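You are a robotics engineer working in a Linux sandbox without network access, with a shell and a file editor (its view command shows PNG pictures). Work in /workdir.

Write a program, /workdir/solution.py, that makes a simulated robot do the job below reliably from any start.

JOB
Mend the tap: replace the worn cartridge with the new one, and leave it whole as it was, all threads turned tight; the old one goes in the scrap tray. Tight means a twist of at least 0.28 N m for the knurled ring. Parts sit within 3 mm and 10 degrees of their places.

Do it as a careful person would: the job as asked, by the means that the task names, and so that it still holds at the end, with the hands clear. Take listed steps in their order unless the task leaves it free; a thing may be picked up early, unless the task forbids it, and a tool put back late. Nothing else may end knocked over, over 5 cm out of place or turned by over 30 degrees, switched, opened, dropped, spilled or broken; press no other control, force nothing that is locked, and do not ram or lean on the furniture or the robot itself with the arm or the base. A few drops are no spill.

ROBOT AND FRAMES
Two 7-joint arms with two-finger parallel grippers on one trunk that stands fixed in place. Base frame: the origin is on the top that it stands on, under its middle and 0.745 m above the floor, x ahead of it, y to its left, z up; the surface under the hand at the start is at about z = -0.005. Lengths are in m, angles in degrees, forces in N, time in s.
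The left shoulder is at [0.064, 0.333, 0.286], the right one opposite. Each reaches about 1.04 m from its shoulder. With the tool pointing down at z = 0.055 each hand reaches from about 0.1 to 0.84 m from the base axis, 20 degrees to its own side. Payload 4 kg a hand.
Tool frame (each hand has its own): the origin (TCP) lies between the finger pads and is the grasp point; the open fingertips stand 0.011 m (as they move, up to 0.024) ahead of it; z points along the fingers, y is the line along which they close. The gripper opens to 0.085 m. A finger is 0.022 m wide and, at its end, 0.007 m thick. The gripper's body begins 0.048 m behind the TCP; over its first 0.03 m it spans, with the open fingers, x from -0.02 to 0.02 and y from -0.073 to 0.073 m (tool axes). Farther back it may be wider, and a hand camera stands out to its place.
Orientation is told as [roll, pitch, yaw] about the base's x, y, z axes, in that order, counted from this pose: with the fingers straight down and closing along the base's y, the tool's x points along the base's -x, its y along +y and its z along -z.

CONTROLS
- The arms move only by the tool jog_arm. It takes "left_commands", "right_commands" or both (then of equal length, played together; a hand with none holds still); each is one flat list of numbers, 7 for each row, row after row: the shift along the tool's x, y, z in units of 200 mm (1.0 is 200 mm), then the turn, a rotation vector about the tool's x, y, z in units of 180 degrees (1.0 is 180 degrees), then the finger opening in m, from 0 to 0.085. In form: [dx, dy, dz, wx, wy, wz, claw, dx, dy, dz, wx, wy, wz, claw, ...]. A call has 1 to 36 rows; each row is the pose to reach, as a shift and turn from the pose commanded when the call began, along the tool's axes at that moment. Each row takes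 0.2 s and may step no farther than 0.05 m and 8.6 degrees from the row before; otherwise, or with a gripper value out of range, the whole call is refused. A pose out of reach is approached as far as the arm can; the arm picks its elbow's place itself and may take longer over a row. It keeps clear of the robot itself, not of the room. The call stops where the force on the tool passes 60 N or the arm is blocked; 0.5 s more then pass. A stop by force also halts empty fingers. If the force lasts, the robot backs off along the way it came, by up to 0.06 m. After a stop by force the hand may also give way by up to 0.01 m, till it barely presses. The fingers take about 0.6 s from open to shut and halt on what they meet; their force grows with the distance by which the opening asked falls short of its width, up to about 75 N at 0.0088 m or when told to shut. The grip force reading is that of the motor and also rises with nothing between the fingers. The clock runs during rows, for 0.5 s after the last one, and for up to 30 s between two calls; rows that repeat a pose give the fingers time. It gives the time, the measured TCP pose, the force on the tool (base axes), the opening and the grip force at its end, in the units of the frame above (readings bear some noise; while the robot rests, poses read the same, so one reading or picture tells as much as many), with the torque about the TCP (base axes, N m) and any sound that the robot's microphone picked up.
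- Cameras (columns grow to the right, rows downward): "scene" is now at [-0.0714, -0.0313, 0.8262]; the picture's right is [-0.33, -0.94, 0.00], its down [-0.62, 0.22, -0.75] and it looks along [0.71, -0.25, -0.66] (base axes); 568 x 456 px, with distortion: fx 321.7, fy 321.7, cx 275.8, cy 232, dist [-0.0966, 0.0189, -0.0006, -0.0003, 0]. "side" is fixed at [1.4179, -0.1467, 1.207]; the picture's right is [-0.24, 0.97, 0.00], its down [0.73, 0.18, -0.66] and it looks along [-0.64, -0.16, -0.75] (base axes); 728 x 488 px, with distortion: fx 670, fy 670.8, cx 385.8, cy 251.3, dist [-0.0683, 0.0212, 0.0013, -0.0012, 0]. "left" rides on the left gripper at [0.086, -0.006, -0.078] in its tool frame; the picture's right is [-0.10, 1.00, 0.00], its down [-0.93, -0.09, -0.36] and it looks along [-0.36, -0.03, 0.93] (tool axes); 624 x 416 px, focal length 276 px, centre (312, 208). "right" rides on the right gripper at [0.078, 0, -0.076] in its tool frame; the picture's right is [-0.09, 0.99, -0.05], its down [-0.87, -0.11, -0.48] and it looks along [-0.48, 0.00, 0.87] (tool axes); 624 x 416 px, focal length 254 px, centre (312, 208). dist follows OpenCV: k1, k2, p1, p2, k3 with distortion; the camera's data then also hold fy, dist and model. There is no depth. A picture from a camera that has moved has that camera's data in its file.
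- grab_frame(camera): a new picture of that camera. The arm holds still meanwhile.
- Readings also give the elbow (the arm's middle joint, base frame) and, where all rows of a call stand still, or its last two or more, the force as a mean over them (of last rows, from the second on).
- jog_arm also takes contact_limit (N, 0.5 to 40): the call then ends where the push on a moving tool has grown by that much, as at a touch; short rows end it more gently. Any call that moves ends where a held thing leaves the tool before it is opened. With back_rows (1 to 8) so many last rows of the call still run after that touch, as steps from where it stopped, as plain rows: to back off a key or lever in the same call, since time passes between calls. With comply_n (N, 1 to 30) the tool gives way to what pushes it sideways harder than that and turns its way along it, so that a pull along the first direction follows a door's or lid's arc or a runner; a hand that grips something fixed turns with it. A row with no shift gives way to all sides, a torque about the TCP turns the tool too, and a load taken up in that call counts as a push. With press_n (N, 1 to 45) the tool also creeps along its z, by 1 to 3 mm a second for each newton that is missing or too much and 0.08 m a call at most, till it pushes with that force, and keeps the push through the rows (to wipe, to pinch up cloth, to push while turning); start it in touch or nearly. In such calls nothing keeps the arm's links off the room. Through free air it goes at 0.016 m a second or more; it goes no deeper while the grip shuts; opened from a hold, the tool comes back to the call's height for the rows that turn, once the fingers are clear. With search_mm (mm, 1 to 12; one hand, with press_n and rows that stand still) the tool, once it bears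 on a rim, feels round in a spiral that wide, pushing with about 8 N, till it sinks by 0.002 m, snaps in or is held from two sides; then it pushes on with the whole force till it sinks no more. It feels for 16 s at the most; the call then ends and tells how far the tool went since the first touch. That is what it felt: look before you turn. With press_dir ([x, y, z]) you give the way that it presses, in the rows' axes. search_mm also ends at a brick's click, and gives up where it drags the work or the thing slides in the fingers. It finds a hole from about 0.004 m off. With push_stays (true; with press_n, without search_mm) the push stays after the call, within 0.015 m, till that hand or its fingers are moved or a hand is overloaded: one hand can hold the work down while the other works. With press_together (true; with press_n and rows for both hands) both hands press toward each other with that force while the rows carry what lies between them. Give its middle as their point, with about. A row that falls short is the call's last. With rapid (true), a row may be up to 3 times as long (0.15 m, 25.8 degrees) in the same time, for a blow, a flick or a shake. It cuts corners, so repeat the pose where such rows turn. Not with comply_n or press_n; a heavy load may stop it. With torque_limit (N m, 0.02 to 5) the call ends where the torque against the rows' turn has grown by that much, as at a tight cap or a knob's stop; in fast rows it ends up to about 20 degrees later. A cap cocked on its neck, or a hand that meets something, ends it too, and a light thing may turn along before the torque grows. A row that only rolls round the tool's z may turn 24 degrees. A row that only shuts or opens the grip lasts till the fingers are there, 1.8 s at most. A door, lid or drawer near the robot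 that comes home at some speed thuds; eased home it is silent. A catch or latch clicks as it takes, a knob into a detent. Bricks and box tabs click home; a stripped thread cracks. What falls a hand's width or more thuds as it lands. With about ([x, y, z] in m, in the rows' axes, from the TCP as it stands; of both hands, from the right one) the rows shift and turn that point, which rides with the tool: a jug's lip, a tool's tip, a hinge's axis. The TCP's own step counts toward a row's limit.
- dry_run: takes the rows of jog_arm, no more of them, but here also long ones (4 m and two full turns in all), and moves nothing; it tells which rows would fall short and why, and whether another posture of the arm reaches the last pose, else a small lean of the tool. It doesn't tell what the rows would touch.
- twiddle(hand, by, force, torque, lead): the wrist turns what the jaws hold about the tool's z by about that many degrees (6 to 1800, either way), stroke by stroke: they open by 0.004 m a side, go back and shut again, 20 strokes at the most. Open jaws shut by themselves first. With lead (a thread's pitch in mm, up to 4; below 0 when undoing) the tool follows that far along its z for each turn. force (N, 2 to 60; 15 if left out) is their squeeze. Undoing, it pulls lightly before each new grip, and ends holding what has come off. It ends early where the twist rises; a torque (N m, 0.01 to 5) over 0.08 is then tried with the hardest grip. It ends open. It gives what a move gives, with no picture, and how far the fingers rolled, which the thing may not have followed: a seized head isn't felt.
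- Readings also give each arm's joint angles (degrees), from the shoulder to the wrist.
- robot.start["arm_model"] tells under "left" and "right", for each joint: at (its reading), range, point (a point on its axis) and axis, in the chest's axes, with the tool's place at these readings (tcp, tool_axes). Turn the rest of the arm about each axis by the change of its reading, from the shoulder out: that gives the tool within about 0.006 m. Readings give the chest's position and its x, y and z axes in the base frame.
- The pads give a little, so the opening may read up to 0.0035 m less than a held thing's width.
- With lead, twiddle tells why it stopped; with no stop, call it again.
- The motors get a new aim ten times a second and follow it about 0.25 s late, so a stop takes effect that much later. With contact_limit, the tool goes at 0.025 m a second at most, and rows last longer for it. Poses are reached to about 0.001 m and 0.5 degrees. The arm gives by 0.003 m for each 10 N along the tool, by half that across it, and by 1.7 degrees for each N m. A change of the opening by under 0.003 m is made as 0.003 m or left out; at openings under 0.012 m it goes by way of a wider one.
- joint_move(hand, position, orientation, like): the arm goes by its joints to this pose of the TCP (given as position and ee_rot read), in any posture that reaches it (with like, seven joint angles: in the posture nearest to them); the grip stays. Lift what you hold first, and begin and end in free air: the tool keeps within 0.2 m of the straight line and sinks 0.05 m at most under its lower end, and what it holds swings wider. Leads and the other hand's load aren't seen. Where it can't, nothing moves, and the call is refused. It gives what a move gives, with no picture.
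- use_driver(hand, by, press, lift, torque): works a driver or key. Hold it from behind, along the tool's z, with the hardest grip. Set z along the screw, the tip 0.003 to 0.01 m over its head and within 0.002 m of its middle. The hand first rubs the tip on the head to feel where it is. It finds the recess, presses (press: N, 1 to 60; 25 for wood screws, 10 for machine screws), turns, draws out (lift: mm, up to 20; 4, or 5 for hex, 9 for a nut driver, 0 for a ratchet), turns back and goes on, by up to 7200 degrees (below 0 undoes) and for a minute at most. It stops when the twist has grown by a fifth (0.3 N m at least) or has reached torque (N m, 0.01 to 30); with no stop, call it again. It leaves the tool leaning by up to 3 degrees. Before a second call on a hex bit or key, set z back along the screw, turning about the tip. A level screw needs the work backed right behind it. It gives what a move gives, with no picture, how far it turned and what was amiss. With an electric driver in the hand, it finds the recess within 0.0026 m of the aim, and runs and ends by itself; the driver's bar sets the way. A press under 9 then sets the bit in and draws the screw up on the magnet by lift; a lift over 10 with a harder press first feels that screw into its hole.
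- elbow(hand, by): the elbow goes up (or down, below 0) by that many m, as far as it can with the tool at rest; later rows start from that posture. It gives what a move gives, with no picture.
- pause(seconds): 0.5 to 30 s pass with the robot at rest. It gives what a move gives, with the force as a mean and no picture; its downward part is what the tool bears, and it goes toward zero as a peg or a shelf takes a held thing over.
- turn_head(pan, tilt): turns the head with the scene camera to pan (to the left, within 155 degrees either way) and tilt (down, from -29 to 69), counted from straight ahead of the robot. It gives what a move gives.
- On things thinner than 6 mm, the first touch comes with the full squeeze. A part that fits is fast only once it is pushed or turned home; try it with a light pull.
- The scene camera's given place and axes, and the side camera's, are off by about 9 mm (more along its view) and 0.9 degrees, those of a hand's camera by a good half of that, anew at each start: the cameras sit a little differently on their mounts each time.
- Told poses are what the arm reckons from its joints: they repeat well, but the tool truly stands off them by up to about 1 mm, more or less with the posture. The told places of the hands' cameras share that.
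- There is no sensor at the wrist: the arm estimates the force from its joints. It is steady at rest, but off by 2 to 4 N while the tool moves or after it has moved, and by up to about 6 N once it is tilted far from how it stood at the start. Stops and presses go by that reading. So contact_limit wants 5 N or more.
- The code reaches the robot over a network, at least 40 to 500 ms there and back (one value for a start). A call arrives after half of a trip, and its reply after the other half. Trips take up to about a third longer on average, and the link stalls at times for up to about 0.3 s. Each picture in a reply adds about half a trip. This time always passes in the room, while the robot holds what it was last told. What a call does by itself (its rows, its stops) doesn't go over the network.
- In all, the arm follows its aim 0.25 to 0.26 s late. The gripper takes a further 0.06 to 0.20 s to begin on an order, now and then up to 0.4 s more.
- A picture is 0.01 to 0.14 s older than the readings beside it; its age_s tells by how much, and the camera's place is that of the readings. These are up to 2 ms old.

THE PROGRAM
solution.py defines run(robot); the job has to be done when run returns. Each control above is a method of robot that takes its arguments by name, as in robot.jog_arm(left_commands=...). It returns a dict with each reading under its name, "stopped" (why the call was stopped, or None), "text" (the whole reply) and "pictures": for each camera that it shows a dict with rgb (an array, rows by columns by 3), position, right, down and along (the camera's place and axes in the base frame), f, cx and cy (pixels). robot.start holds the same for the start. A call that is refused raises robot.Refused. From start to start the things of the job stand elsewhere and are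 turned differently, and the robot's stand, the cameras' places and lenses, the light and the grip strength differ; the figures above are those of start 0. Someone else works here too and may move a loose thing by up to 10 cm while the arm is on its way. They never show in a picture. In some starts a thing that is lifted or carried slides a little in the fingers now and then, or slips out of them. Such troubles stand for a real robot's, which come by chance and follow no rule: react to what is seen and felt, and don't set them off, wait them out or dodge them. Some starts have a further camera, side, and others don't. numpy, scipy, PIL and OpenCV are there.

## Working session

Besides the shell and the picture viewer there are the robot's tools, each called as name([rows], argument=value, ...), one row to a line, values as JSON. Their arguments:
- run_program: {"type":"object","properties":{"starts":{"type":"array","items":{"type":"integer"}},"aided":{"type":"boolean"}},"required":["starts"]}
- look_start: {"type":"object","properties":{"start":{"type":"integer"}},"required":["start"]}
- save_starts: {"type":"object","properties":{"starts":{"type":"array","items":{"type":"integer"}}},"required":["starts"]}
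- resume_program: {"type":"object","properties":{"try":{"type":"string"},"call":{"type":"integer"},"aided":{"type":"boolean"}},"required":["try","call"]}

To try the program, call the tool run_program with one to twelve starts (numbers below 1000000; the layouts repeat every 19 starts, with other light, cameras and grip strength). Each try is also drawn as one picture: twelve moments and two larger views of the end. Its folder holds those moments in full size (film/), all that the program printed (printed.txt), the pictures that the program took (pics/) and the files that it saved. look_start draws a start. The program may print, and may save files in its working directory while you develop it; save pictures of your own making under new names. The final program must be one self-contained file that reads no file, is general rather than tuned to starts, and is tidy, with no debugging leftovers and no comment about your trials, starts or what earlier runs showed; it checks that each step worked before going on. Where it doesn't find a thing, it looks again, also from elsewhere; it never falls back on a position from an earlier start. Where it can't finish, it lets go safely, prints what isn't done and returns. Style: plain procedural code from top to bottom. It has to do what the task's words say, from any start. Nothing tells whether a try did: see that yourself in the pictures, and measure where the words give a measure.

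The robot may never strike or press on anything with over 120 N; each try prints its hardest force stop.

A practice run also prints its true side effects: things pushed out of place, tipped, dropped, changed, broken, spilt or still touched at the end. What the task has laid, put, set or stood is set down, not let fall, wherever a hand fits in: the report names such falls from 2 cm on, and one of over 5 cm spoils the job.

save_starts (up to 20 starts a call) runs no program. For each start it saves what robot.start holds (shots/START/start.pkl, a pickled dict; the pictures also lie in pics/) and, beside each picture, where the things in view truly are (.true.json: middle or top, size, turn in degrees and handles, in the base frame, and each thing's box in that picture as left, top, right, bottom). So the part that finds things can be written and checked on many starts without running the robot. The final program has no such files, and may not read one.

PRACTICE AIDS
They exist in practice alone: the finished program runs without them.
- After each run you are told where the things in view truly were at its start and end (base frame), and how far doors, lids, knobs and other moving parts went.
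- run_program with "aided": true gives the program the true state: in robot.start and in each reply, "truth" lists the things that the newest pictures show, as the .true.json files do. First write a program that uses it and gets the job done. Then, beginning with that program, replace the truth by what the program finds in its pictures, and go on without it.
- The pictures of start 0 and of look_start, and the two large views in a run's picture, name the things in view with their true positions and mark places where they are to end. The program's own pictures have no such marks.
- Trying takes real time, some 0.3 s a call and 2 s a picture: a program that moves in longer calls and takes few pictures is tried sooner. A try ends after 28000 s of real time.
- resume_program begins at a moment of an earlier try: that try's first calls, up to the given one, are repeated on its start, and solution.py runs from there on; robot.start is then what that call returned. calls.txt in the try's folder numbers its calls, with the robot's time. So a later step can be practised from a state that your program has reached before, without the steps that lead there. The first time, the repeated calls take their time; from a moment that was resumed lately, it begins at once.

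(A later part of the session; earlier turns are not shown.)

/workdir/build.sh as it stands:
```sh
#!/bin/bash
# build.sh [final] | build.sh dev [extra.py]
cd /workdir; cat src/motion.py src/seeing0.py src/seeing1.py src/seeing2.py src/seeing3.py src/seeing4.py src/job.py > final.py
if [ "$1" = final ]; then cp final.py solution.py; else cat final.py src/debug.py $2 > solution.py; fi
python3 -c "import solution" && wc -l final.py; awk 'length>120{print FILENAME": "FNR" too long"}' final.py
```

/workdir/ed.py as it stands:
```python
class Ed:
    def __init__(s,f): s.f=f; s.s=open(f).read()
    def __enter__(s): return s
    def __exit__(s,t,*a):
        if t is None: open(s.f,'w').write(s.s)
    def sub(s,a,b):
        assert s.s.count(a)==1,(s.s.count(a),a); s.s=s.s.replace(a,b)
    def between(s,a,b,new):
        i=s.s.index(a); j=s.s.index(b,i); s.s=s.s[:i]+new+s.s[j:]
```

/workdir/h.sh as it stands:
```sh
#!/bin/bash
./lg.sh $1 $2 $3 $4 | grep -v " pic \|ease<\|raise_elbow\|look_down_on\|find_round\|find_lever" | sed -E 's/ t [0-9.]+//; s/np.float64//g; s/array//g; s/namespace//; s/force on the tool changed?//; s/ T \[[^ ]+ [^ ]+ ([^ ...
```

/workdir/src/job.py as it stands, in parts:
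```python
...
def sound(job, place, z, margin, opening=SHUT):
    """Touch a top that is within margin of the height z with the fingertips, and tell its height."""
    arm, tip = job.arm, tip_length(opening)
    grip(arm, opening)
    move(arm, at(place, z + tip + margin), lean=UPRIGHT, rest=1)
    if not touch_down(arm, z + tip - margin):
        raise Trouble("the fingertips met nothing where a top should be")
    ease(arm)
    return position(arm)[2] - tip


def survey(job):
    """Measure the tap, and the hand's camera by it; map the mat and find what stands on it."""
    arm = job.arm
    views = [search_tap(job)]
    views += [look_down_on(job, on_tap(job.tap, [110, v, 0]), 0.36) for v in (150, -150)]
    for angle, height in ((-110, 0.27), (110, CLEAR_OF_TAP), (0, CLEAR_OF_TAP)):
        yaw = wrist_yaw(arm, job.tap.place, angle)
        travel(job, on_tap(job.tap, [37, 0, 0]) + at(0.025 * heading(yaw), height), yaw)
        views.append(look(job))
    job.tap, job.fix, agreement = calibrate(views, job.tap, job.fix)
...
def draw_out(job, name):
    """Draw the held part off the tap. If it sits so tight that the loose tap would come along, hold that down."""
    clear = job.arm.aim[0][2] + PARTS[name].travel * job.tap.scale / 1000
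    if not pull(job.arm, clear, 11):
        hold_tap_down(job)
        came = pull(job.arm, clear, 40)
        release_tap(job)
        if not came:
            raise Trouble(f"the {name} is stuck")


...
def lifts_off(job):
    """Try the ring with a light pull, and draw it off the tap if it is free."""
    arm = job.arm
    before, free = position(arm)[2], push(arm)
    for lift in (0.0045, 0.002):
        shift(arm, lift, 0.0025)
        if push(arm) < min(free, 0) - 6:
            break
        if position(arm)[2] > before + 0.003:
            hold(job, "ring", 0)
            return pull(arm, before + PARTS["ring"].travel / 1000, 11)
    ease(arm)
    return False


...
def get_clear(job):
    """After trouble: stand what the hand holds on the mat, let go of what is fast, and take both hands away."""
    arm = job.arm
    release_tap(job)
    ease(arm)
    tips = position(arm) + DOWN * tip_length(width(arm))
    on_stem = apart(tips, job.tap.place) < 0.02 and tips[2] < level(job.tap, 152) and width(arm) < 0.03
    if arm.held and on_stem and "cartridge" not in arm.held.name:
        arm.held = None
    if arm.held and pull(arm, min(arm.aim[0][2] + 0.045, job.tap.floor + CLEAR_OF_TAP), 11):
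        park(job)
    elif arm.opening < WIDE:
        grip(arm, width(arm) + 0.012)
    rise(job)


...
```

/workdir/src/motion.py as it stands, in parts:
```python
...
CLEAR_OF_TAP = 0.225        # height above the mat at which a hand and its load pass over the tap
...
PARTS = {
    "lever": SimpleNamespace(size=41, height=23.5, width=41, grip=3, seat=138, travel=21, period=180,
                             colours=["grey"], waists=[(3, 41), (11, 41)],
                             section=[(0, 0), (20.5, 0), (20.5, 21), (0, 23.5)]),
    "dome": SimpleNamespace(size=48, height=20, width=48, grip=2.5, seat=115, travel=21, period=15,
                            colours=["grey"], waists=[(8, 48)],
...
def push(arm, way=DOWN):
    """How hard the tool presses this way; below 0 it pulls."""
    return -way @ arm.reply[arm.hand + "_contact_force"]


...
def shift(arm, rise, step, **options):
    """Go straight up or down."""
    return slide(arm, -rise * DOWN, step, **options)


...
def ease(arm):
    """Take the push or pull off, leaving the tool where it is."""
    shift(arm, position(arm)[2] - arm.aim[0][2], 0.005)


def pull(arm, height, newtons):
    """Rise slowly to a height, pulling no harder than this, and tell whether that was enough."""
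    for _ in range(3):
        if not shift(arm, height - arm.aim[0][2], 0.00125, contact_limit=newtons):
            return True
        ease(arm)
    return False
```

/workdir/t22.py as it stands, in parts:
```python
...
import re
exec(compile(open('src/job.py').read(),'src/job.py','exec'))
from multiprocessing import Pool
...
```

```bash
cd /workdir && cp -r src old/src_041 && cat > tmp/p1.py <<'E'
import sys; sys.path.insert(0,'.')
from ed import Ed
with Ed('src/motion.py') as e:
    e.sub('''        ease(arm)
    return False
''','''        ease(arm)
    return False


def lift_lightly(arm, height):
    """Lift the held part to a height if a light pull frees it. If it sticks, or bears the tap's weight, go back."""
    start, free = arm.aim[0][2], min(push(arm), 0)
    for goal in (min(start + 0.008, height), height):
        if not pull(arm, goal, 11) or push(arm) < free - 6:
            shift(arm, start - arm.aim[0][2], 0.002)
            return False
    return True
''')
with Ed('src/job.py') as e:
    e.sub('if not pull(job.arm, clear, 11):','if not lift_lightly(job.arm, clear):')
    e.sub('return pull(arm, before + PARTS["ring"].travel / 1000, 11)','return lift_lightly(arm, before + PARTS["ring"].travel / 1000)')
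    e.sub('if arm.held and pull(arm, min(arm.aim[0][2] + 0.045, job.tap.floor + CLEAR_OF_TAP), 11):','if arm.held and lift_lightly(arm, min(arm.aim[0][2] + 0.045, job.tap.floor + CLEAR_OF_TAP)):')
E
python3 tmp/p1.py; tail -22 src/motion.py | cat -A | tail -8; cat runs/041_start143/printed.txt | head; ./h.sh 041_start143 112 150 chro 200
```

```text
def lift_lightly(arm, height):$
    """Lift the held part to a height if a light pull frees it. If it sticks, or bears the tap's weight, go back."""$
    start, free = arm.aim[0][2], min(push(arm), 0)$
    for goal in (min(start + 0.008, height), height):$
        if not pull(arm, goal, 11) or push(arm) < free - 6:$
            shift(arm, start - arm.aim[0][2], 0.002)$
            return False$
    return True$
Trying to take the dome off: the dome slipped. [95]
Trying to take the dome off: the fingers missed the dome. [138]
The tap is mended, and the worn cartridge is in the tray. [588]
## spot ('new cartridge', (place=([0.7163, 0.0482]), yaw=(205.7744)))
## spot ('tray', (place=([0.599 , 0.0953]), yaw=7.1250, sides=([0.0888, 0.1129])))
115 move<travel<hover [498.2 -96.4 224.9] [-0.1 -0.3 160.1] F [2.4 0.6 -1.2] T-0.04 w 84.8   chro:602,-243,10/-171/0
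## track_slab (place=([ 0.4982, -0.0964]), yaw=(-19.8150), floor=(0.0002), scale=(0.9656))
## likely_places [[0.61, -0.244], [0.342, -0.492], [0.438, -0.232], [0.622, 0.14], [0.626, -0.464], [0.638, 0.056]]
## examine ('dome', (0.25), ([ 0.6032, -0.2437,  0.0094]), ([0., 0., 1.]), ([ 0.9746, -0.2239,  0.    ]))
131 move<travel<pick_up [603.3 -243.1 224.6] [-0.1 0.1 -177.9] F [0.9 0.3 0.5] T-0.01 w 84.8   chro:602,-243,10/-171/0
132 move<pick_up<stand_up [603.4 -243.5 83.9] [-0.2 0.0 -177.9] F [0.5 -0.6 0.7] T-0.08 w 60.8   chro:602,-243,10/-171/0
133 move<move_exactly<pick_up [603.6 -243.5 84.3] [-0.1 0.1 -177.9] F [0.5 -0.7 0.6] T-0.08 w 60.8   chro:602,-243,10/-171/0
134 slide<creep<take [603.2 -243.8 24.4] [-0.2 0.1 -177.9] F [1.8 0.7 -0.7] T-0.01 w 60.8   chro:577,-326,10/-171/0
135 slide<take<pick_up [603.4 -243.9 24.7] [-0.2 0.1 -177.9] F [1.8 0.8 -0.7] T0.0 w 60.8   chro:577,-326,10/-171/0
136 grip<take<pick_up [603.4 -243.7 24.7] [-0.2 0.1 -177.9] F [1.6 1.2 -0.7] T-0.06 w 0.0   chro:577,-326,10/-171/0
137 grip<take<pick_up [603.3 -243.9 24.8] [-0.1 0.1 -177.9] F [2.1 0.3 -1.3] T-0.12 w 60.4   chro:577,-326,10/-171/0
138 slide<take<pick_up [603.0 -244.4 84.2] [-0.1 0.1 -177.9] F [0.2 0.3 0.0] T-0.03 w 60.4   chro:577,-326,10/-171/0
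## PRINT Trying to take the dome off: the fingers missed the dome.
140 grip<get_clear [603.2 -244.3 83.8] [-0.1 0.1 -177.9] F [0.3 0.3 0.1] T-0.03 w 72.4   chro:577,-326,10/-171/0
141 move<rise<get_clear [603.4 -243.4 225.5] [-0.1 0.2 -177.9] F [-0.4 0.6 -1.0] T-0.02 w 72.4   chro:577,-326,10/-171/0
142 move<travel<hover [498.1 -96.4 225.6] [0.1 0.1 160.3] F [0.9 0.9 -0.5] T0.01 w 72.4   chro:577,-326,10/-171/0
## track_slab (place=([ 0.4985, -0.0962]), yaw=(-19.8784), floor=(0.0002), scale=(0.9656))
144 move<take_off<put_aside [498.2 -96.2 225.5] [-0.2 0.1 73.1] F [1.0 0.5 0.1] T0.01 w 60.4   chro:577,-326,10/-171/0
145 move<come_over<take_off [498.5 -96.6 166.7] [-0.1 0.2 73.3] F [0.6 0.3 0.5] T0.11 w 60.4   chro:577,-326,10/-171/0
146 slide<creep<touch_down [498.5 -96.0 134.9] [-0.1 0.2 73.3] F [-1.3 0.4 -0.1] T-0.08 w 60.4   chro:577,-326,10/-171/0
147 move<move_exactly<squeeze [498.6 -95.9 135.4] [-0.1 0.1 73.3] F [-1.4 0.4 -0.1] T-0.08 w 60.4   chro:577,-326,10/-171/0
148 grip<squeeze<take_off [498.3 -95.7 135.4] [-0.1 0.0 72.7] F [0.6 3.1 -1.0] T-0.12 w 39.2   chro:577,-326,10/-171/0
149 grip<let_go<take_off [498.4 -96.3 135.3] [-0.1 0.0 73.2] F [-0.3 -0.1 -2.6] T0.08 w 52.8   chro:577,-326,10/-171/0
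150 slide<let_go<take_off [498.8 -96.1 175.3] [-0.1 -0.1 73.2] F [0.7 -0.8 -1.5] T0.0 w 52.8   chro:577,-326,10/-171/0
```

```bash
cd /workdir && ./build.sh dev
```

```text
1923 final.py
```

run_program(starts=[141,146,147,148,149,150,151,152,153,154,155,156], aided=true)

```text
start 141: the program ran to its end; ended at 945 s after 545 calls; force stops 0; side effects: none; picture: runs/042_start141/film.png
truly, at the start (base frame, m): new cartridge middle [0.68, 0.117, 0.042], turned 131.0 degrees; chrome dome middle [0.446, -0.078, 0.13], turned 80.0 degrees; tap lever middle [0.478, -0.083, 0.156], turned 80.0 degrees; scrap tray top [0.538, 0.115, 0.01], turned -120.0 degrees; mixer tap middle [0.48, -0.083, 0.063], turned 80.0 degrees; tap leaflet middle [0.193, 0.039, 0.131], turned 83.0 degrees; tap repair board middle [0.508, -0.079, 0.003], turned 79.0 degrees; scrap tray middle [0.538, 0.115, 0.017], turned -120.0 degrees
truly, at the end (base frame, m): new cartridge middle [0.443, -0.078, 0.12], turned 81.0 degrees; chrome dome middle [0.441, -0.078, 0.13], turned -134.0 degrees; tap lever middle [0.473, -0.083, 0.156], turned 81.0 degrees; worn cartridge middle [0.537, 0.117, 0.046], turned -136.0 degrees; scrap tray top [0.539, 0.115, 0.01], turned -120.0 degrees; mixer tap middle [0.475, -0.083, 0.063], turned 81.0 degrees; tap repair board middle [0.511, -0.078, 0.003], turned 79.0 degrees; tap leaflet middle [0.193, 0.039, 0.131], turned 83.0 degrees; scrap tray middle [0.539, 0.115, 0.017], turned -120.0 degrees
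The tap is mended, and the worn cartridge is in the tray. [545]

start 146: the program ran to its end; ended at 1118 s after 673 calls; force stops 0; side effects: none; picture: runs/042_start146/film.png
truly, at the start (base frame, m): new cartridge middle [0.574, -0.083, 0.039], turned -48.0 degrees; chrome dome middle [0.45, -0.254, 0.122], turned 57.0 degrees; tap lever middle [0.475, -0.27, 0.147], turned 57.0 degrees; scrap tray top [0.71, -0.075, 0.01], turned -13.0 degrees; tap leaflet middle [0.252, -0.028, 0.124], turned 66.0 degrees; mixer tap middle [0.477, -0.271, 0.059], turned 57.0 degrees; tap repair board middle [0.498, -0.278, 0.003], turned 53.0 degrees
truly, at the end (base frame, m): new cartridge middle [0.453, -0.255, 0.112], turned 57.0 degrees; chrome dome middle [0.452, -0.255, 0.122], turned -180.0 degrees; tap lever middle [0.477, -0.271, 0.147], turned 57.0 degrees; worn cartridge middle [0.714, -0.074, 0.043], turned -160.0 degrees; scrap tray top [0.711, -0.075, 0.01], turned -13.0 degrees; mixer tap middle [0.479, -0.272, 0.059], turned 57.0 degrees; tap repair board middle [0.499, -0.279, 0.003], turned 53.0 degrees; tap leaflet middle [0.252, -0.028, 0.124], turned 66.0 degrees; scrap tray middle [0.711, -0.075, 0.017], turned -13.0 degrees
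Trying to put the lever on: the lever slipped. [543]
The tap is mended, and the worn cartridge is in the tray. [673]

start 147: the program ran to its end; ended at 767 s after 465 calls; force stops 0; side effects: none; picture: runs/042_start147/film.png
truly, at the start (base frame, m): new cartridge middle [0.609, 0.098, 0.035], turned 101.0 degrees; chrome dome middle [0.496, -0.105, 0.118], turned 70.0 degrees; tap lever middle [0.524, -0.116, 0.143], turned 70.0 degrees; scrap tray top [0.506, 0.114, 0.006], turned -41.0 degrees; scrap tray middle [0.506, 0.114, 0.012], turned -41.0 degrees; mixer tap middle [0.527, -0.117, 0.055], turned 70.0 degrees; tap leaflet middle [0.224, -0.014, 0.129], turned 74.0 degrees; tap repair board middle [0.53, -0.143, -0.001], turned 77.0 degrees
truly, at the end (base frame, m): new cartridge middle [0.499, -0.105, 0.109], turned 69.0 degrees; chrome dome middle [0.498, -0.104, 0.118], turned -142.0 degrees; tap lever middle [0.526, -0.115, 0.143], turned 69.0 degrees; worn cartridge middle [0.507, 0.116, 0.039], turned -140.0 degrees; scrap tray top [0.507, 0.114, 0.006], turned -41.0 degrees; mixer tap middle [0.528, -0.116, 0.055], turned 70.0 degrees; tap repair board middle [0.532, -0.143, -0.001], turned 77.0 degrees; tap leaflet middle [0.224, -0.014, 0.129], turned 74.0 degrees; scrap tray middle [0.507, 0.114, 0.012], turned -41.0 degrees
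The tap is mended, and the worn cartridge is in the tray. [465]

start 148: the program ran to its end; ended at 821 s after 475 calls; force stops 0; side effects: none; picture: runs/042_start148/film.png
truly, at the start (base frame, m): new cartridge middle [0.676, -0.037, 0.038], turned -154.0 degrees; chrome dome middle [0.457, -0.248, 0.122], turned 63.0 degrees; tap lever middle [0.484, -0.261, 0.147], turned 63.0 degrees; scrap tray top [0.583, -0.004, 0.009], turned 168.0 degrees; mixer tap middle [0.486, -0.263, 0.058], turned 63.0 degrees; tap repair board middle [0.492, -0.255, 0.001], turned 51.0 degrees; tap leaflet middle [0.286, 0.033, 0.124], turned 51.0 degrees
truly, at the end (base frame, m): new cartridge middle [0.458, -0.252, 0.112], turned 62.0 degrees; chrome dome middle [0.457, -0.251, 0.122], turned -151.0 degrees; tap lever middle [0.484, -0.265, 0.147], turned 62.0 degrees; worn cartridge middle [0.584, -0.003, 0.042], turned -147.0 degrees; scrap tray top [0.583, -0.005, 0.009], turned 168.0 degrees; mixer tap middle [0.486, -0.267, 0.058], turned 62.0 degrees; tap repair board middle [0.493, -0.256, 0.001], turned 51.0 degrees; tap leaflet middle [0.286, 0.033, 0.124], turned 51.0 degrees; scrap tray middle [0.583, -0.005, 0.015], turned 168.0 degrees
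The tap is mended, and the worn cartridge is in the tray. [475]

start 149: the program ran to its end; ended at 704 s after 394 calls; force stops 0; side effects: none; picture: runs/042_start149/film.png
truly, at the start (base frame, m): new cartridge middle [0.343, 0.23, 0.038], turned 81.0 degrees; chrome dome middle [0.437, 0.253, 0.129], turned 117.0 degrees; tap lever middle [0.466, 0.268, 0.157], turned 117.0 degrees; scrap tray top [0.336, 0.45, 0.005], turned 19.0 degrees; tap leaflet middle [0.212, 0.058, 0.131], turned 115.0 degrees; mixer tap middle [0.469, 0.269, 0.06], turned 117.0 degrees; tap repair board middle [0.477, 0.255, -0.002], turned 126.0 degrees; scrap tray middle [0.336, 0.45, 0.012], turned 19.0 degrees
truly, at the end (base frame, m): new cartridge middle [0.437, 0.254, 0.119], turned 116.0 degrees; chrome dome middle [0.437, 0.253, 0.129], turned 67.0 degrees; tap lever middle [0.466, 0.268, 0.157], turned 116.0 degrees; worn cartridge middle [0.337, 0.449, 0.042], turned 21.0 degrees; scrap tray top [0.336, 0.45, 0.005], turned 19.0 degrees; mixer tap middle [0.469, 0.269, 0.06], turned 117.0 degrees; tap repair board middle [0.477, 0.255, -0.002], turned 126.0 degrees; scrap tray middle [0.336, 0.45, 0.012], turned 19.0 degrees; tap leaflet middle [0.212, 0.058, 0.131], turned 115.0 degrees
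The tap is mended, and the worn cartridge is in the tray. [394]

start 150: the program ran to its end; ended at 953 s after 583 calls; force stops 0; side effects: none; picture: runs/042_start150/film.png
truly, at the start (base frame, m): new cartridge middle [0.706, 0.061, 0.038], turned -125.0 degrees; chrome dome middle [0.55, -0.093, 0.126], turned 68.0 degrees; tap lever middle [0.579, -0.104, 0.153], turned 68.0 degrees; scrap tray top [0.614, 0.124, 0.007], turned 87.0 degrees; tap leaflet middle [0.255, -0.064, 0.124], turned 67.0 degrees; scrap tray middle [0.614, 0.124, 0.014], turned 87.0 degrees
truly, at the end (base frame, m): new cartridge middle [0.554, -0.093, 0.116], turned 68.0 degrees; chrome dome middle [0.552, -0.092, 0.126], turned -149.0 degrees; tap lever middle [0.582, -0.104, 0.153], turned 68.0 degrees; worn cartridge middle [0.616, 0.126, 0.042], turned -141.0 degrees; scrap tray top [0.616, 0.124, 0.007], turned 87.0 degrees; mixer tap middle [0.584, -0.105, 0.059], turned 68.0 degrees; tap repair board middle [0.583, -0.129, 0.0], turned 78.0 degrees; tap leaflet middle [0.255, -0.064, 0.124], turned 67.0 degrees; scrap tray middle [0.616, 0.124, 0.014], turned 87.0 degrees
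The tap is mended, and the worn cartridge is in the tray. [583]

start 151: the program ran to its end; ended at 708 s after 386 calls; force stops 0; side effects: none; picture: runs/042_start151/film.png
truly, at the start (base frame, m): new cartridge middle [0.375, 0.466, 0.038], turned -108.0 degrees; chrome dome middle [0.412, 0.294, 0.121], turned 148.0 degrees; tap lever middle [0.428, 0.319, 0.147], turned 148.0 degrees; scrap tray top [0.246, 0.51, 0.008], turned 30.0 degrees; tap leaflet middle [0.312, 0.065, 0.139], turned 139.0 degrees; mixer tap middle [0.429, 0.321, 0.058], turned 148.0 degrees; tap repair board middle [0.454, 0.332, 0.001], turned 137.0 degrees
truly, at the end (base frame, m): new cartridge middle [0.412, 0.294, 0.112], turned 148.0 degrees; chrome dome middle [0.411, 0.293, 0.121], turned 135.0 degrees; tap lever middle [0.427, 0.319, 0.147], turned 148.0 degrees; worn cartridge middle [0.247, 0.51, 0.042], turned 67.0 degrees; scrap tray top [0.247, 0.51, 0.008], turned 30.0 degrees; mixer tap middle [0.429, 0.321, 0.058], turned 147.0 degrees; tap repair board middle [0.455, 0.332, 0.001], turned 137.0 degrees; scrap tray middle [0.247, 0.51, 0.016], turned 30.0 degrees; tap leaflet middle [0.312, 0.065, 0.139], turned 139.0 degrees
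The tap is mended, and the worn cartridge is in the tray. [386]

start 152: the program ran to its end; ended at 982 s after 530 calls; force stops 0; side effects: none; picture: runs/042_start152/film.png
truly, at the start (base frame, m): new cartridge middle [0.829, -0.392, 0.038], turned -100.0 degrees; chrome dome middle [0.607, -0.399, 0.127], turned 46.0 degrees; tap lever middle [0.63, -0.421, 0.154], turned 46.0 degrees; scrap tray top [0.767, -0.267, 0.006], turned 38.0 degrees; tap leaflet middle [0.436, -0.155, 0.131], turned 56.0 degrees
truly, at the end (base frame, m): new cartridge middle [0.61, -0.4, 0.117], turned 47.0 degrees; chrome dome middle [0.609, -0.399, 0.127], turned 180.0 degrees; tap lever middle [0.633, -0.421, 0.154], turned 48.0 degrees; worn cartridge middle [0.768, -0.265, 0.042], turned -176.0 degrees; scrap tray top [0.768, -0.268, 0.006], turned 38.0 degrees; mixer tap middle [0.635, -0.423, 0.06], turned 46.0 degrees; tap repair board middle [0.636, -0.44, -0.001], turned 51.0 degrees; scrap tray middle [0.768, -0.268, 0.013], turned 38.0 degrees; tap leaflet middle [0.436, -0.155, 0.131], turned 56.0 degrees
The tap is mended, and the worn cartridge is in the tray. [530]

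start 153: the program ran to its end; ended at 916 s after 546 calls; force stops 0; side effects: none; picture: runs/042_start153/film.png
truly, at the start (base frame, m): new cartridge middle [0.773, -0.265, 0.033], turned -171.0 degrees; chrome dome middle [0.601, -0.33, 0.12], turned 44.0 degrees; tap lever middle [0.623, -0.353, 0.146], turned 44.0 degrees; scrap tray top [0.715, -0.166, 0.002], turned -43.0 degrees; tap leaflet middle [0.366, -0.099, 0.13], turned 39.0 degrees; mixer tap middle [0.625, -0.354, 0.054], turned 44.0 degrees
truly, at the end (base frame, m): new cartridge middle [0.605, -0.333, 0.11], turned 44.0 degrees; chrome dome middle [0.604, -0.332, 0.12], turned -172.0 degrees; tap lever middle [0.626, -0.354, 0.146], turned 44.0 degrees; worn cartridge middle [0.716, -0.165, 0.037], turned -166.0 degrees; scrap tray top [0.717, -0.167, 0.002], turned -43.0 degrees; mixer tap middle [0.627, -0.356, 0.054], turned 44.0 degrees; tap repair board middle [0.621, -0.37, -0.005], turned 56.0 degrees; scrap tray middle [0.717, -0.167, 0.009], turned -43.0 degrees; tap leaflet middle [0.366, -0.099, 0.13], turned 39.0 degrees
The tap is mended, and the worn cartridge is in the tray. [546]

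start 154: the program ran to its end; ended at 801 s after 495 calls; force stops 0; side effects: none; picture: runs/042_start154/film.png
truly, at the start (base frame, m): new cartridge middle [0.576, 0.22, 0.039], turned 103.0 degrees; chrome dome middle [0.423, -0.022, 0.123], turned 100.0 degrees; tap lever middle [0.453, -0.017, 0.148], turned 100.0 degrees; scrap tray top [0.356, 0.231, 0.009], turned 79.0 degrees; scrap tray middle [0.356, 0.231, 0.016], turned 79.0 degrees; mixer tap middle [0.456, -0.016, 0.059], turned 100.0 degrees; tap repair board middle [0.455, -0.016, 0.002], turned 90.0 degrees; tap leaflet middle [0.154, 0.057, 0.121], turned 91.0 degrees
truly, at the end (base frame, m): new cartridge middle [0.428, -0.022, 0.113], turned 96.0 degrees; chrome dome middle [0.427, -0.022, 0.123], turned 68.0 degrees; tap lever middle [0.457, -0.018, 0.148], turned 97.0 degrees; worn cartridge middle [0.357, 0.23, 0.043], turned -8.0 degrees; scrap tray top [0.357, 0.231, 0.009], turned 79.0 degrees; mixer tap middle [0.459, -0.018, 0.059], turned 97.0 degrees; tap repair board middle [0.456, -0.017, 0.002], turned 90.0 degrees; scrap tray middle [0.357, 0.231, 0.016], turned 79.0 degrees; tap leaflet middle [0.154, 0.057, 0.121], turned 91.0 degrees
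The tap is mended, and the worn cartridge is in the tray. [495]

start 155: the program ran to its end; ended at 923 s after 488 calls; force stops 0; side effects: none; picture: runs/042_start155/film.png
truly, at the start (base frame, m): new cartridge middle [0.658, -0.179, 0.038], turned 135.0 degrees; chrome dome middle [0.405, -0.3, 0.125], turned 41.0 degrees; tap lever middle [0.425, -0.324, 0.151], turned 41.0 degrees; scrap tray top [0.556, -0.153, 0.007], turned 35.0 degrees; tap leaflet middle [0.303, -0.08, 0.128], turned 34.0 degrees; mixer tap middle [0.427, -0.326, 0.059], turned 41.0 degrees; tap repair board middle [0.415, -0.35, 0.0], turned 37.0 degrees
truly, at the end (base frame, m): new cartridge middle [0.407, -0.303, 0.115], turned 40.0 degrees; chrome dome middle [0.406, -0.302, 0.125], turned 168.0 degrees; tap lever middle [0.426, -0.326, 0.151], turned 41.0 degrees; worn cartridge middle [0.555, -0.152, 0.042], turned -168.0 degrees; scrap tray top [0.558, -0.153, 0.007], turned 35.0 degrees; mixer tap middle [0.428, -0.328, 0.059], turned 41.0 degrees; tap repair board middle [0.416, -0.351, 0.0], turned 37.0 degrees; tap leaflet middle [0.303, -0.08, 0.128], turned 34.0 degrees; scrap tray middle [0.558, -0.153, 0.014], turned 35.0 degrees
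The tap is mended, and the worn cartridge is in the tray. [488]

start 156: the program ran to its end; ended at 706 s after 427 calls; force stops 0; side effects: none; picture: runs/042_start156/film.png
truly, at the start (base frame, m): new cartridge middle [0.748, -0.273, 0.037], turned 46.0 degrees; chrome dome middle [0.561, -0.305, 0.122], turned 45.0 degrees; tap lever middle [0.583, -0.327, 0.148], turned 45.0 degrees; scrap tray top [0.748, -0.139, 0.007], turned 62.0 degrees; tap leaflet middle [0.348, -0.044, 0.138], turned 61.0 degrees
truly, at the end (base frame, m): new cartridge middle [0.565, -0.306, 0.112], turned 41.0 degrees; chrome dome middle [0.564, -0.305, 0.122], turned 163.0 degrees; tap lever middle [0.585, -0.328, 0.148], turned 42.0 degrees; worn cartridge middle [0.75, -0.137, 0.041], turned -162.0 degrees; scrap tray top [0.749, -0.139, 0.007], turned 62.0 degrees; mixer tap middle [0.586, -0.331, 0.057], turned 41.0 degrees; tap repair board middle [0.566, -0.348, -0.001], turned 48.0 degrees; tap leaflet middle [0.348, -0.044, 0.138], turned 61.0 degrees; scrap tray middle [0.749, -0.139, 0.014], turned 62.0 degrees
Trying to unscrew the ring: the ring slipped. [131]
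The tap is mended, and the worn cartridge is in the tray. [427]
```

```bash
cd /workdir && sed -n 1,300p src/job.py
```

```text
# ---------------------------------------------------------------- looking about

def headroom(job, *places):
    """The height at which the hand and its load are clear of the tap and the leaflet at all of these places."""
    gaps = apart(np.array(places)[:, None], job.leaflet)
    return np.max(job.leaflet[:, 2] + 0.15 - gaps, initial=job.tap.floor + CLEAR_OF_TAP)


def rise(job, *places):
    """Go straight up till the hand and its load are clear of things, here and at these other places."""
    arm = job.arm
    high = at(arm.aim[0], headroom(job, arm.aim[0], *places))
    if arm.aim[0][2] < high[2] - 0.01:
        move(arm, high, lean=lean_to_reach(arm, high, lean=yaw_and_lean(arm.aim[1])[1]), step=0.02)


def travel(job, place, yaw=None, lean=None):
    """Rise, then cross to a place above the things."""
    arm, way = job.arm, np.linspace(job.arm.aim[0], place, 20)
    rise(job, *way)
    if apart(place, arm.aim[0]) > 0.1:
        raise_elbow(arm)
    if headroom(job, *way) > place[2] + 0.01:
        move(arm, at(place, headroom(job, *way)), yaw)
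    move(arm, place, yaw, lean, rest=1)
    raise_elbow(arm)


def hover(job, place, yaw=None, lean=None):
    travel(job, at(place, headroom(job, place)), yaw, lean)


def look(job):
    """A picture from the working hand, with the hand itself masked out."""
    arm = job.arm
    view = make_view(arm.robot.grab_frame(camera=arm.hand)["pictures"][arm.hand], job.fix)
    place, frame = pose(arm)
    view.clear = clear_of(view, [place + hull @ frame.T for hull in hand_hulls(width(arm))], 10)
    return view


def look_down_on(job, place, height=0.3, angle=0):
    """A picture with the hand's camera straight above a place and the wrist near this angle, as reach allows."""
    arm = job.arm
    reach = np.clip(apart(place, shoulder(arm)), 0.28, 0.9)
    eye = at(shoulder(arm)[:2] + reach * heading(outward(arm, place)), job.tap.floor + height)
    squint, choices = np.degrees(np.arccos(job.gaze[2])), [(-np.inf, wrist_yaw(arm, eye), UPRIGHT)]
    for tried in range(-130, 131, 10):
        yaw = wrist_yaw(arm, eye, tried)
        with suppress(Trouble):
            lean = lean_to_reach(arm, eye, yaw, job.eye, lean_toward(yaw + 180, max(0, squint - 20)))
            askance = np.degrees(np.arccos(DOWN @ tool_axes(yaw, lean) @ job.gaze * 0.9999))
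            choices.append((-100 * max(askance, 26) - abs(tried - angle), yaw, lean))
    _, yaw, lean = max(choices, key=MERIT)
    tcp = eye - tool_axes(yaw, lean) @ job.eye
    tcp[2] = max(tcp[2], headroom(job, tcp))
    travel(job, tcp, yaw, lean_to_reach(arm, tcp, lean=lean))
    return look(job)


def without(job, view, hulls=()):
    """A picture with the tap's body and these other things masked out, and with its cues read."""
    return read_cues(altered(view, clear=clear_of(view, [*tap_hulls(job.tap)[:2], *hulls], 2)), job.mat)


def standing(job, name, thing):
    """The middle and the axes of a part that stands on the mat."""
    return at(thing.place, level(job.tap, PARTS[name].height / 2)), turn([0, 0, thing.yaw or 0])


def spot(job, view, name, near, reach):
    """Where a picture shows the tray or a part standing on the mat, or None."""
    tap, view = job.tap, without(job, view)
    if name == "tray":
        return find_tray(view, near, reach, tap.floor)
    if name in ("lever", "dome"):
        hub, yaw, score = find_lever(view, near, reach, tap.floor, tap.scale)
        if name == "lever":
            return SimpleNamespace(place=hub, yaw=yaw) if score > 0.22 else None
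        if score > 0.22:
            view.cues["edge"] *= clear_of(view, [placed(circle(22, 22), hub, tap.floor, 0, tap.scale)], 1)[..., None]
    place, score = find_round(view, name, near, reach, tap.floor, tap.scale)
    yaw = find_rib(view, place, tap.floor, tap.scale) if name == "new cartridge" else 0
    thing = SimpleNamespace(place=place, yaw=yaw)
    return thing if score > 0.42 and has_colour([view], name, *standing(job, name, thing), tap.scale) else None


def locate(job, name):
    """Find a standing thing from straight above: first where it was last known to be, then all over the mat."""
    places = list(on_tap(job.tap, box((0, 150), (-210, 210, 0), [0]))[:, :2])
    if known := job.loose.pop(name, None):
        places = [known.place] * 2 + sorted(places, key=lambda place: apart(place, known.place))
    for tried, place in enumerate(places):
        for angle in ((0, 40, -40), (-50, 20, 60))[tried % 2]:
            view = look_down_on(job, place, angle=angle)
            thing = spot(job, view, name, place, 0.15)
            if thing is None:
                break
            if apart(thing.place, place) < 0.02 and thing.yaw is not None:
                job.loose[name] = thing
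                return thing
            place = thing.place
    raise Trouble(f"the {name} is not to be found")


def still_there(job, name, thing, slack):
    """Look from just above a part, and tell whether it stands upright within slack of where it is thought to."""
    middle, axes = standing(job, name, thing)
    middles = grid(middle, 0.02, 0.001, middle[2]).reshape(-1, 3)
    view = softened(without(job, look(job)), 1.3)
    scores = pose_scores([view], name, middles, np.tile(axes, (len(middles), 1, 1)), job.tap)
    return scores.max() > 0.035 and apart(middles[scores.argmax()], middle) < slack


def work_yaw(job, way=0):
    """The yaw over the tap that has the camera look from this side of the spout, as far as the wrist allows."""
    angle = wrist_angle(job.arm, job.tap.place, job.tap.yaw + 180) + way
    return wrist_yaw(job.arm, job.tap.place, np.clip(angle, -135, 135))


def search_tap(job):
    """Look for the slab from high above where it is thought to be, and around there."""
    for u, v in ((70, 0), (70, 120), (70, -120), (190, 0)):
        view = look_down_on(job, on_tap(job.tap, [u, v, 0]), 0.42)
        score, place, yaw = search_slab(view, job.tap.place, 0.16, job.tap.floor, job.tap.yaw + np.arange(-60, 61, 3))
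        if score > 0.35:
            job.tap.place, job.tap.yaw = place, yaw
            return view
    raise Trouble("the tap is not to be found")


def follow_tap(job):
    """Hover over the column and see where the tap stands now; it is loose and shifts as it is worked on."""
    for _ in range(4):
        hover(job, job.tap.place, work_yaw(job), UPRIGHT)
        seen = track_slab(look(job), job.tap)
        if seen is None:
            job.tap = track_slab(search_tap(job), job.tap, (16, 5)) or job.tap
            continue
        job.tap.place, job.tap.yaw = seen.place + job.felt_offset, seen.yaw
        if apart(job.tap.place, position(job.arm)) < 0.005:
            return
    raise Trouble("the tap is not seen well enough")


def glance(robot, arms):
    """The tap as the head's camera shows it, with that picture."""
    picture = robot.start["pictures"]["scene"]
    for pan in (0, -40, 40, None):
        view = make_view(picture)
        score, place, yaw = search_slab(view, [0.5, 0], 0.65, 0.0, np.arange(-90, 90, 10))
        if score > 0.4:
            way = bearing(place)
            return SimpleNamespace(place=place, yaw=way + wrap(yaw - way, 180), floor=0.0, scale=1.0), view
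        if pan is None:
            raise Trouble("the tap is not to be found")
        for arm in arms:
            swing(arm, 90 * arm.side)
        robot.turn_head(pan=pan, tilt=45)
        picture = robot.grab_frame(camera="scene")["pictures"]["scene"]


def choose_hand(job, robot):
    """Give the work to the arm that reaches it best, and put the other one aside."""
    arms = [make_arm(robot, hand) for hand in ("left", "right")]
    mounts = {arm.hand: pose(arm) for arm in arms}
    job.tap, view = glance(robot, arms)
    job.mat = around_slab(job.tap)
    for name in ("tray", "new cartridge"):
        if thing := spot(job, view, name, job.tap.place, 0.36):
            job.loose[name] = thing

    def strain(arm):
        reach = apart(shoulder(arm), job.tap.place)
        others = [apart(shoulder(arm), thing.place) for thing in job.loose.values()]
        return reach + 10 * max(abs(reach - 0.45) - 0.15, 0) + sum(max(abs(d - 0.48) - 0.2, 0) for d in others)

    job.arm, job.helper = sorted(arms, key=strain)
    camera, (place, frame) = robot.start["pictures"][job.arm.hand], mounts[job.arm.hand]
    job.eye, job.gaze = (camera["position"] - place) @ frame, camera["along"] @ frame
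    swing(job.helper, 90 * job.helper.side)
    swing(job.arm, outward(job.arm, job.tap.place))


def sound(job, place, z, margin, opening=SHUT):
    """Touch a top that is within margin of the height z with the fingertips, and tell its height."""
    arm, tip = job.arm, tip_length(opening)
    grip(arm, opening)
    move(arm, at(place, z + tip + margin), lean=UPRIGHT, rest=1)
    if not touch_down(arm, z + tip - margin):
        raise Trouble("the fingertips met nothing where a top should be")
    ease(arm)
    return position(arm)[2] - tip


def survey(job):
    """Measure the tap, and the hand's camera by it; map the mat and find what stands on it."""
    arm = job.arm
    views = [search_tap(job)]
    views += [look_down_on(job, on_tap(job.tap, [110, v, 0]), 0.36) for v in (150, -150)]
    for angle, height in ((-110, 0.27), (110, CLEAR_OF_TAP), (0, CLEAR_OF_TAP)):
        yaw = wrist_yaw(arm, job.tap.place, angle)
        travel(job, on_tap(job.tap, [37, 0, 0]) + at(0.025 * heading(yaw), height), yaw)
        views.append(look(job))
    job.tap, job.fix, agreement = calibrate(views, job.tap, job.fix)
    if agreement < 40 or abs(job.tap.scale - 1) > 0.2:
        raise Trouble("the pictures of the tap don't agree")
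    hub = PARTS["lever"].seat + PARTS["lever"].height
    hover(job, job.tap.place, work_yaw(job), UPRIGHT)
    touches = [(hub, sound(job, job.tap.place, level(job.tap, hub), 0.025))]
    job.tap, job.fix, _ = calibrate(views, job.tap, job.fix, touches)
    job.mat, job.room = find_mat([read_cues(view, around_slab(job.tap)) for view in views], job.tap)
    job.leaflet = find_leaflet([without(job, view) for view in views[:3]], job.tap)
    for name, view in product(("tray", "new cartridge"), views[2:0:-1]):
        if thing := spot(job, view, name, view.place, 0.22):
            job.loose[name] = thing
    locate(job, "tray")
    bare = free_place(job, "ring")
    hover(job, bare)
    touches.append((0, sound(job, bare, job.tap.floor, 0.012)))
    job.tap, job.fix, _ = calibrate(views, job.tap, job.fix, touches)
    job.first_views = [without(job, view, tap_hulls(job.tap)[2:]) for view in views[:3]]


# ---------------------------------------------------------------- making room

def outline(job, name, thing):
    """Convex groups of points on a loose thing."""
    if name != "tray":
        return [body_points(job.tap, name, *standing(job, name, thing))]
    u, v = (np.linspace(-side / 2, side / 2, 17) * 1000 for side in thing.sides)
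    walls = [wall for end in (0, -1) for wall in (box(u, [v[end]], (0, 21)), box([u[end]], v, (0, 21)))]
    return [placed(wall, thing.place, job.tap.floor, thing.yaw, 1.0) for wall in walls]


def obstacles(job, but=None, above=0.003):
    """Points all over the tap, the leaflet and the loose things but one, from this height up."""
    slab = box(np.linspace(SLAB_BACK, SLAB_FRONT, 21), np.linspace(-SLAB_SIDE, SLAB_SIDE, 26), [SLAB_TOP])
    column = np.vstack([circle(29, 36, 24), circle(24, 135, 24), circle(6, 152)])
    tops = [on_tap(job.tap, points) for points in (slab, column)]
    tops += [points for item in job.loose.items() if item[0] != but for points in outline(job, *item)]
    spout = on_tap(job.tap, box(range(30, 150, 8), (-13, 0, 13), (70, 91, 112)))
    points = np.vstack([spout, job.leaflet] + [np.vstack(tops) + depth * DOWN for depth in np.arange(0, 0.16, 0.008)])
    return points[points[:, 2] > job.tap.floor + above]


def free_place(job, name):
    """A bare place on the mat, in easy reach and with room for the hand, where a part can wait."""
    places = job.mat[job.room > 0.025][::3] if len(job.mat) else []
    if not len(places):
        raise Trouble("there is no room on the mat")
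    rims = places[:, None, :2] + placed(corners(name), [0, 0], 0, job.tap.yaw, job.tap.scale)[:, :2]
    others = np.vstack([obstacles(job)] + [at(thing.place, job.tap.floor) for thing in job.loose.values()])
    off_mat, nearest = cKDTree(job.mat[:, :2]).query(rims)
    edge = (job.room[nearest] - off_mat).min(1)
    gap = cKDTree(np.unique(others[:, :2], axis=0)).query(rims)[0].min(1)
    tall = cKDTree(others[others[:, 2] > job.tap.floor + 0.06, :2]).query(places[:, :2])[0]
    reach = apart(places, shoulder(job.arm))
    wants = [3 * (0.015 - edge), 0.3 * (0.04 - edge), 3 * (0.03 - gap), 0.055 - gap, 2 * (0.13 - tall),
             10 * (abs(reach - 0.48) - 0.19), abs(reach - 0.48) - 0.12]
    return places[(np.maximum(wants, 0).sum(0) + 0.1 * apart(places, job.tap.place)).argmin(), :2]


def grip_yaws(job, name, thing):
    """The yaws at which an upright hand can squeeze a part on the mat; two, square to each other, centre it."""
    arm, part = job.arm, PARTS[name]
    things, tcp, angles = obstacles(job, name), grip_place(job, part, thing.place, 0), np.arange(-155, 156, 5)
    if not in_reach(arm, tcp + [0, 0, 0.03], FINGERS_DOWN):
        return []
    room = [min(clearance(things, open_for(job, part), tcp, tool_axes(wrist_yaw(arm, tcp, angle))), 0.02)
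            for angle in angles]
    choices = [(-np.inf, [])]
    for offset in np.arange(0, 360, part.period):
        last = wrist_angle(arm, tcp, thing.yaw + offset)
        at_tap = wrist_angle(arm, job.tap.place, job.tap.yaw + offset) if part.period >= 90 else 0
        for first in (last,) if name == "lever" else (last, last - 90, last + 90):
            wrist = max(abs(first), abs(last), abs(at_tap))
            least = np.interp(np.linspace(first, last, 10), angles, room).min()
            if wrist < 155 and least > 0.001:
                merit = least - 0.00005 * wrist + (0.02 if first != last and least > 0.005 else 0)
                choices.append((merit, [last] if first == last else [first, last]))
    return [wrist_yaw(arm, tcp, angle) for angle in max(choices)[1]]


def access(job, things, grasp, middle, axes):
    """How well the hand gets at a part in this pose: the room on its way there, less for a wrist near its stops."""
    place, frame = hand_pose(grasp, middle, axes)
    way = [place - back * frame[:, 2] for back in (0, 0.03, 0.06)]
    way += [way[2] - up * DOWN for up in (0.05, 0.1, 0.16)]
    near = things[apart(things, place) < 0.3]
    room = min([0.01] + [clearance(near, grasp.width + PLAY, passed, frame) for passed in way if len(near)])
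    wound = abs(wrist_angle(job.arm, place, yaw_and_lean(frame)[0])) + slant(frame)
    return room - 0.00002 * wound - 0.003 * max(wound - 155, wrist_bend(job.arm, way[2], frame) - 112, 0)


# ---------------------------------------------------------------- handling parts

def open_for(job, part):
```

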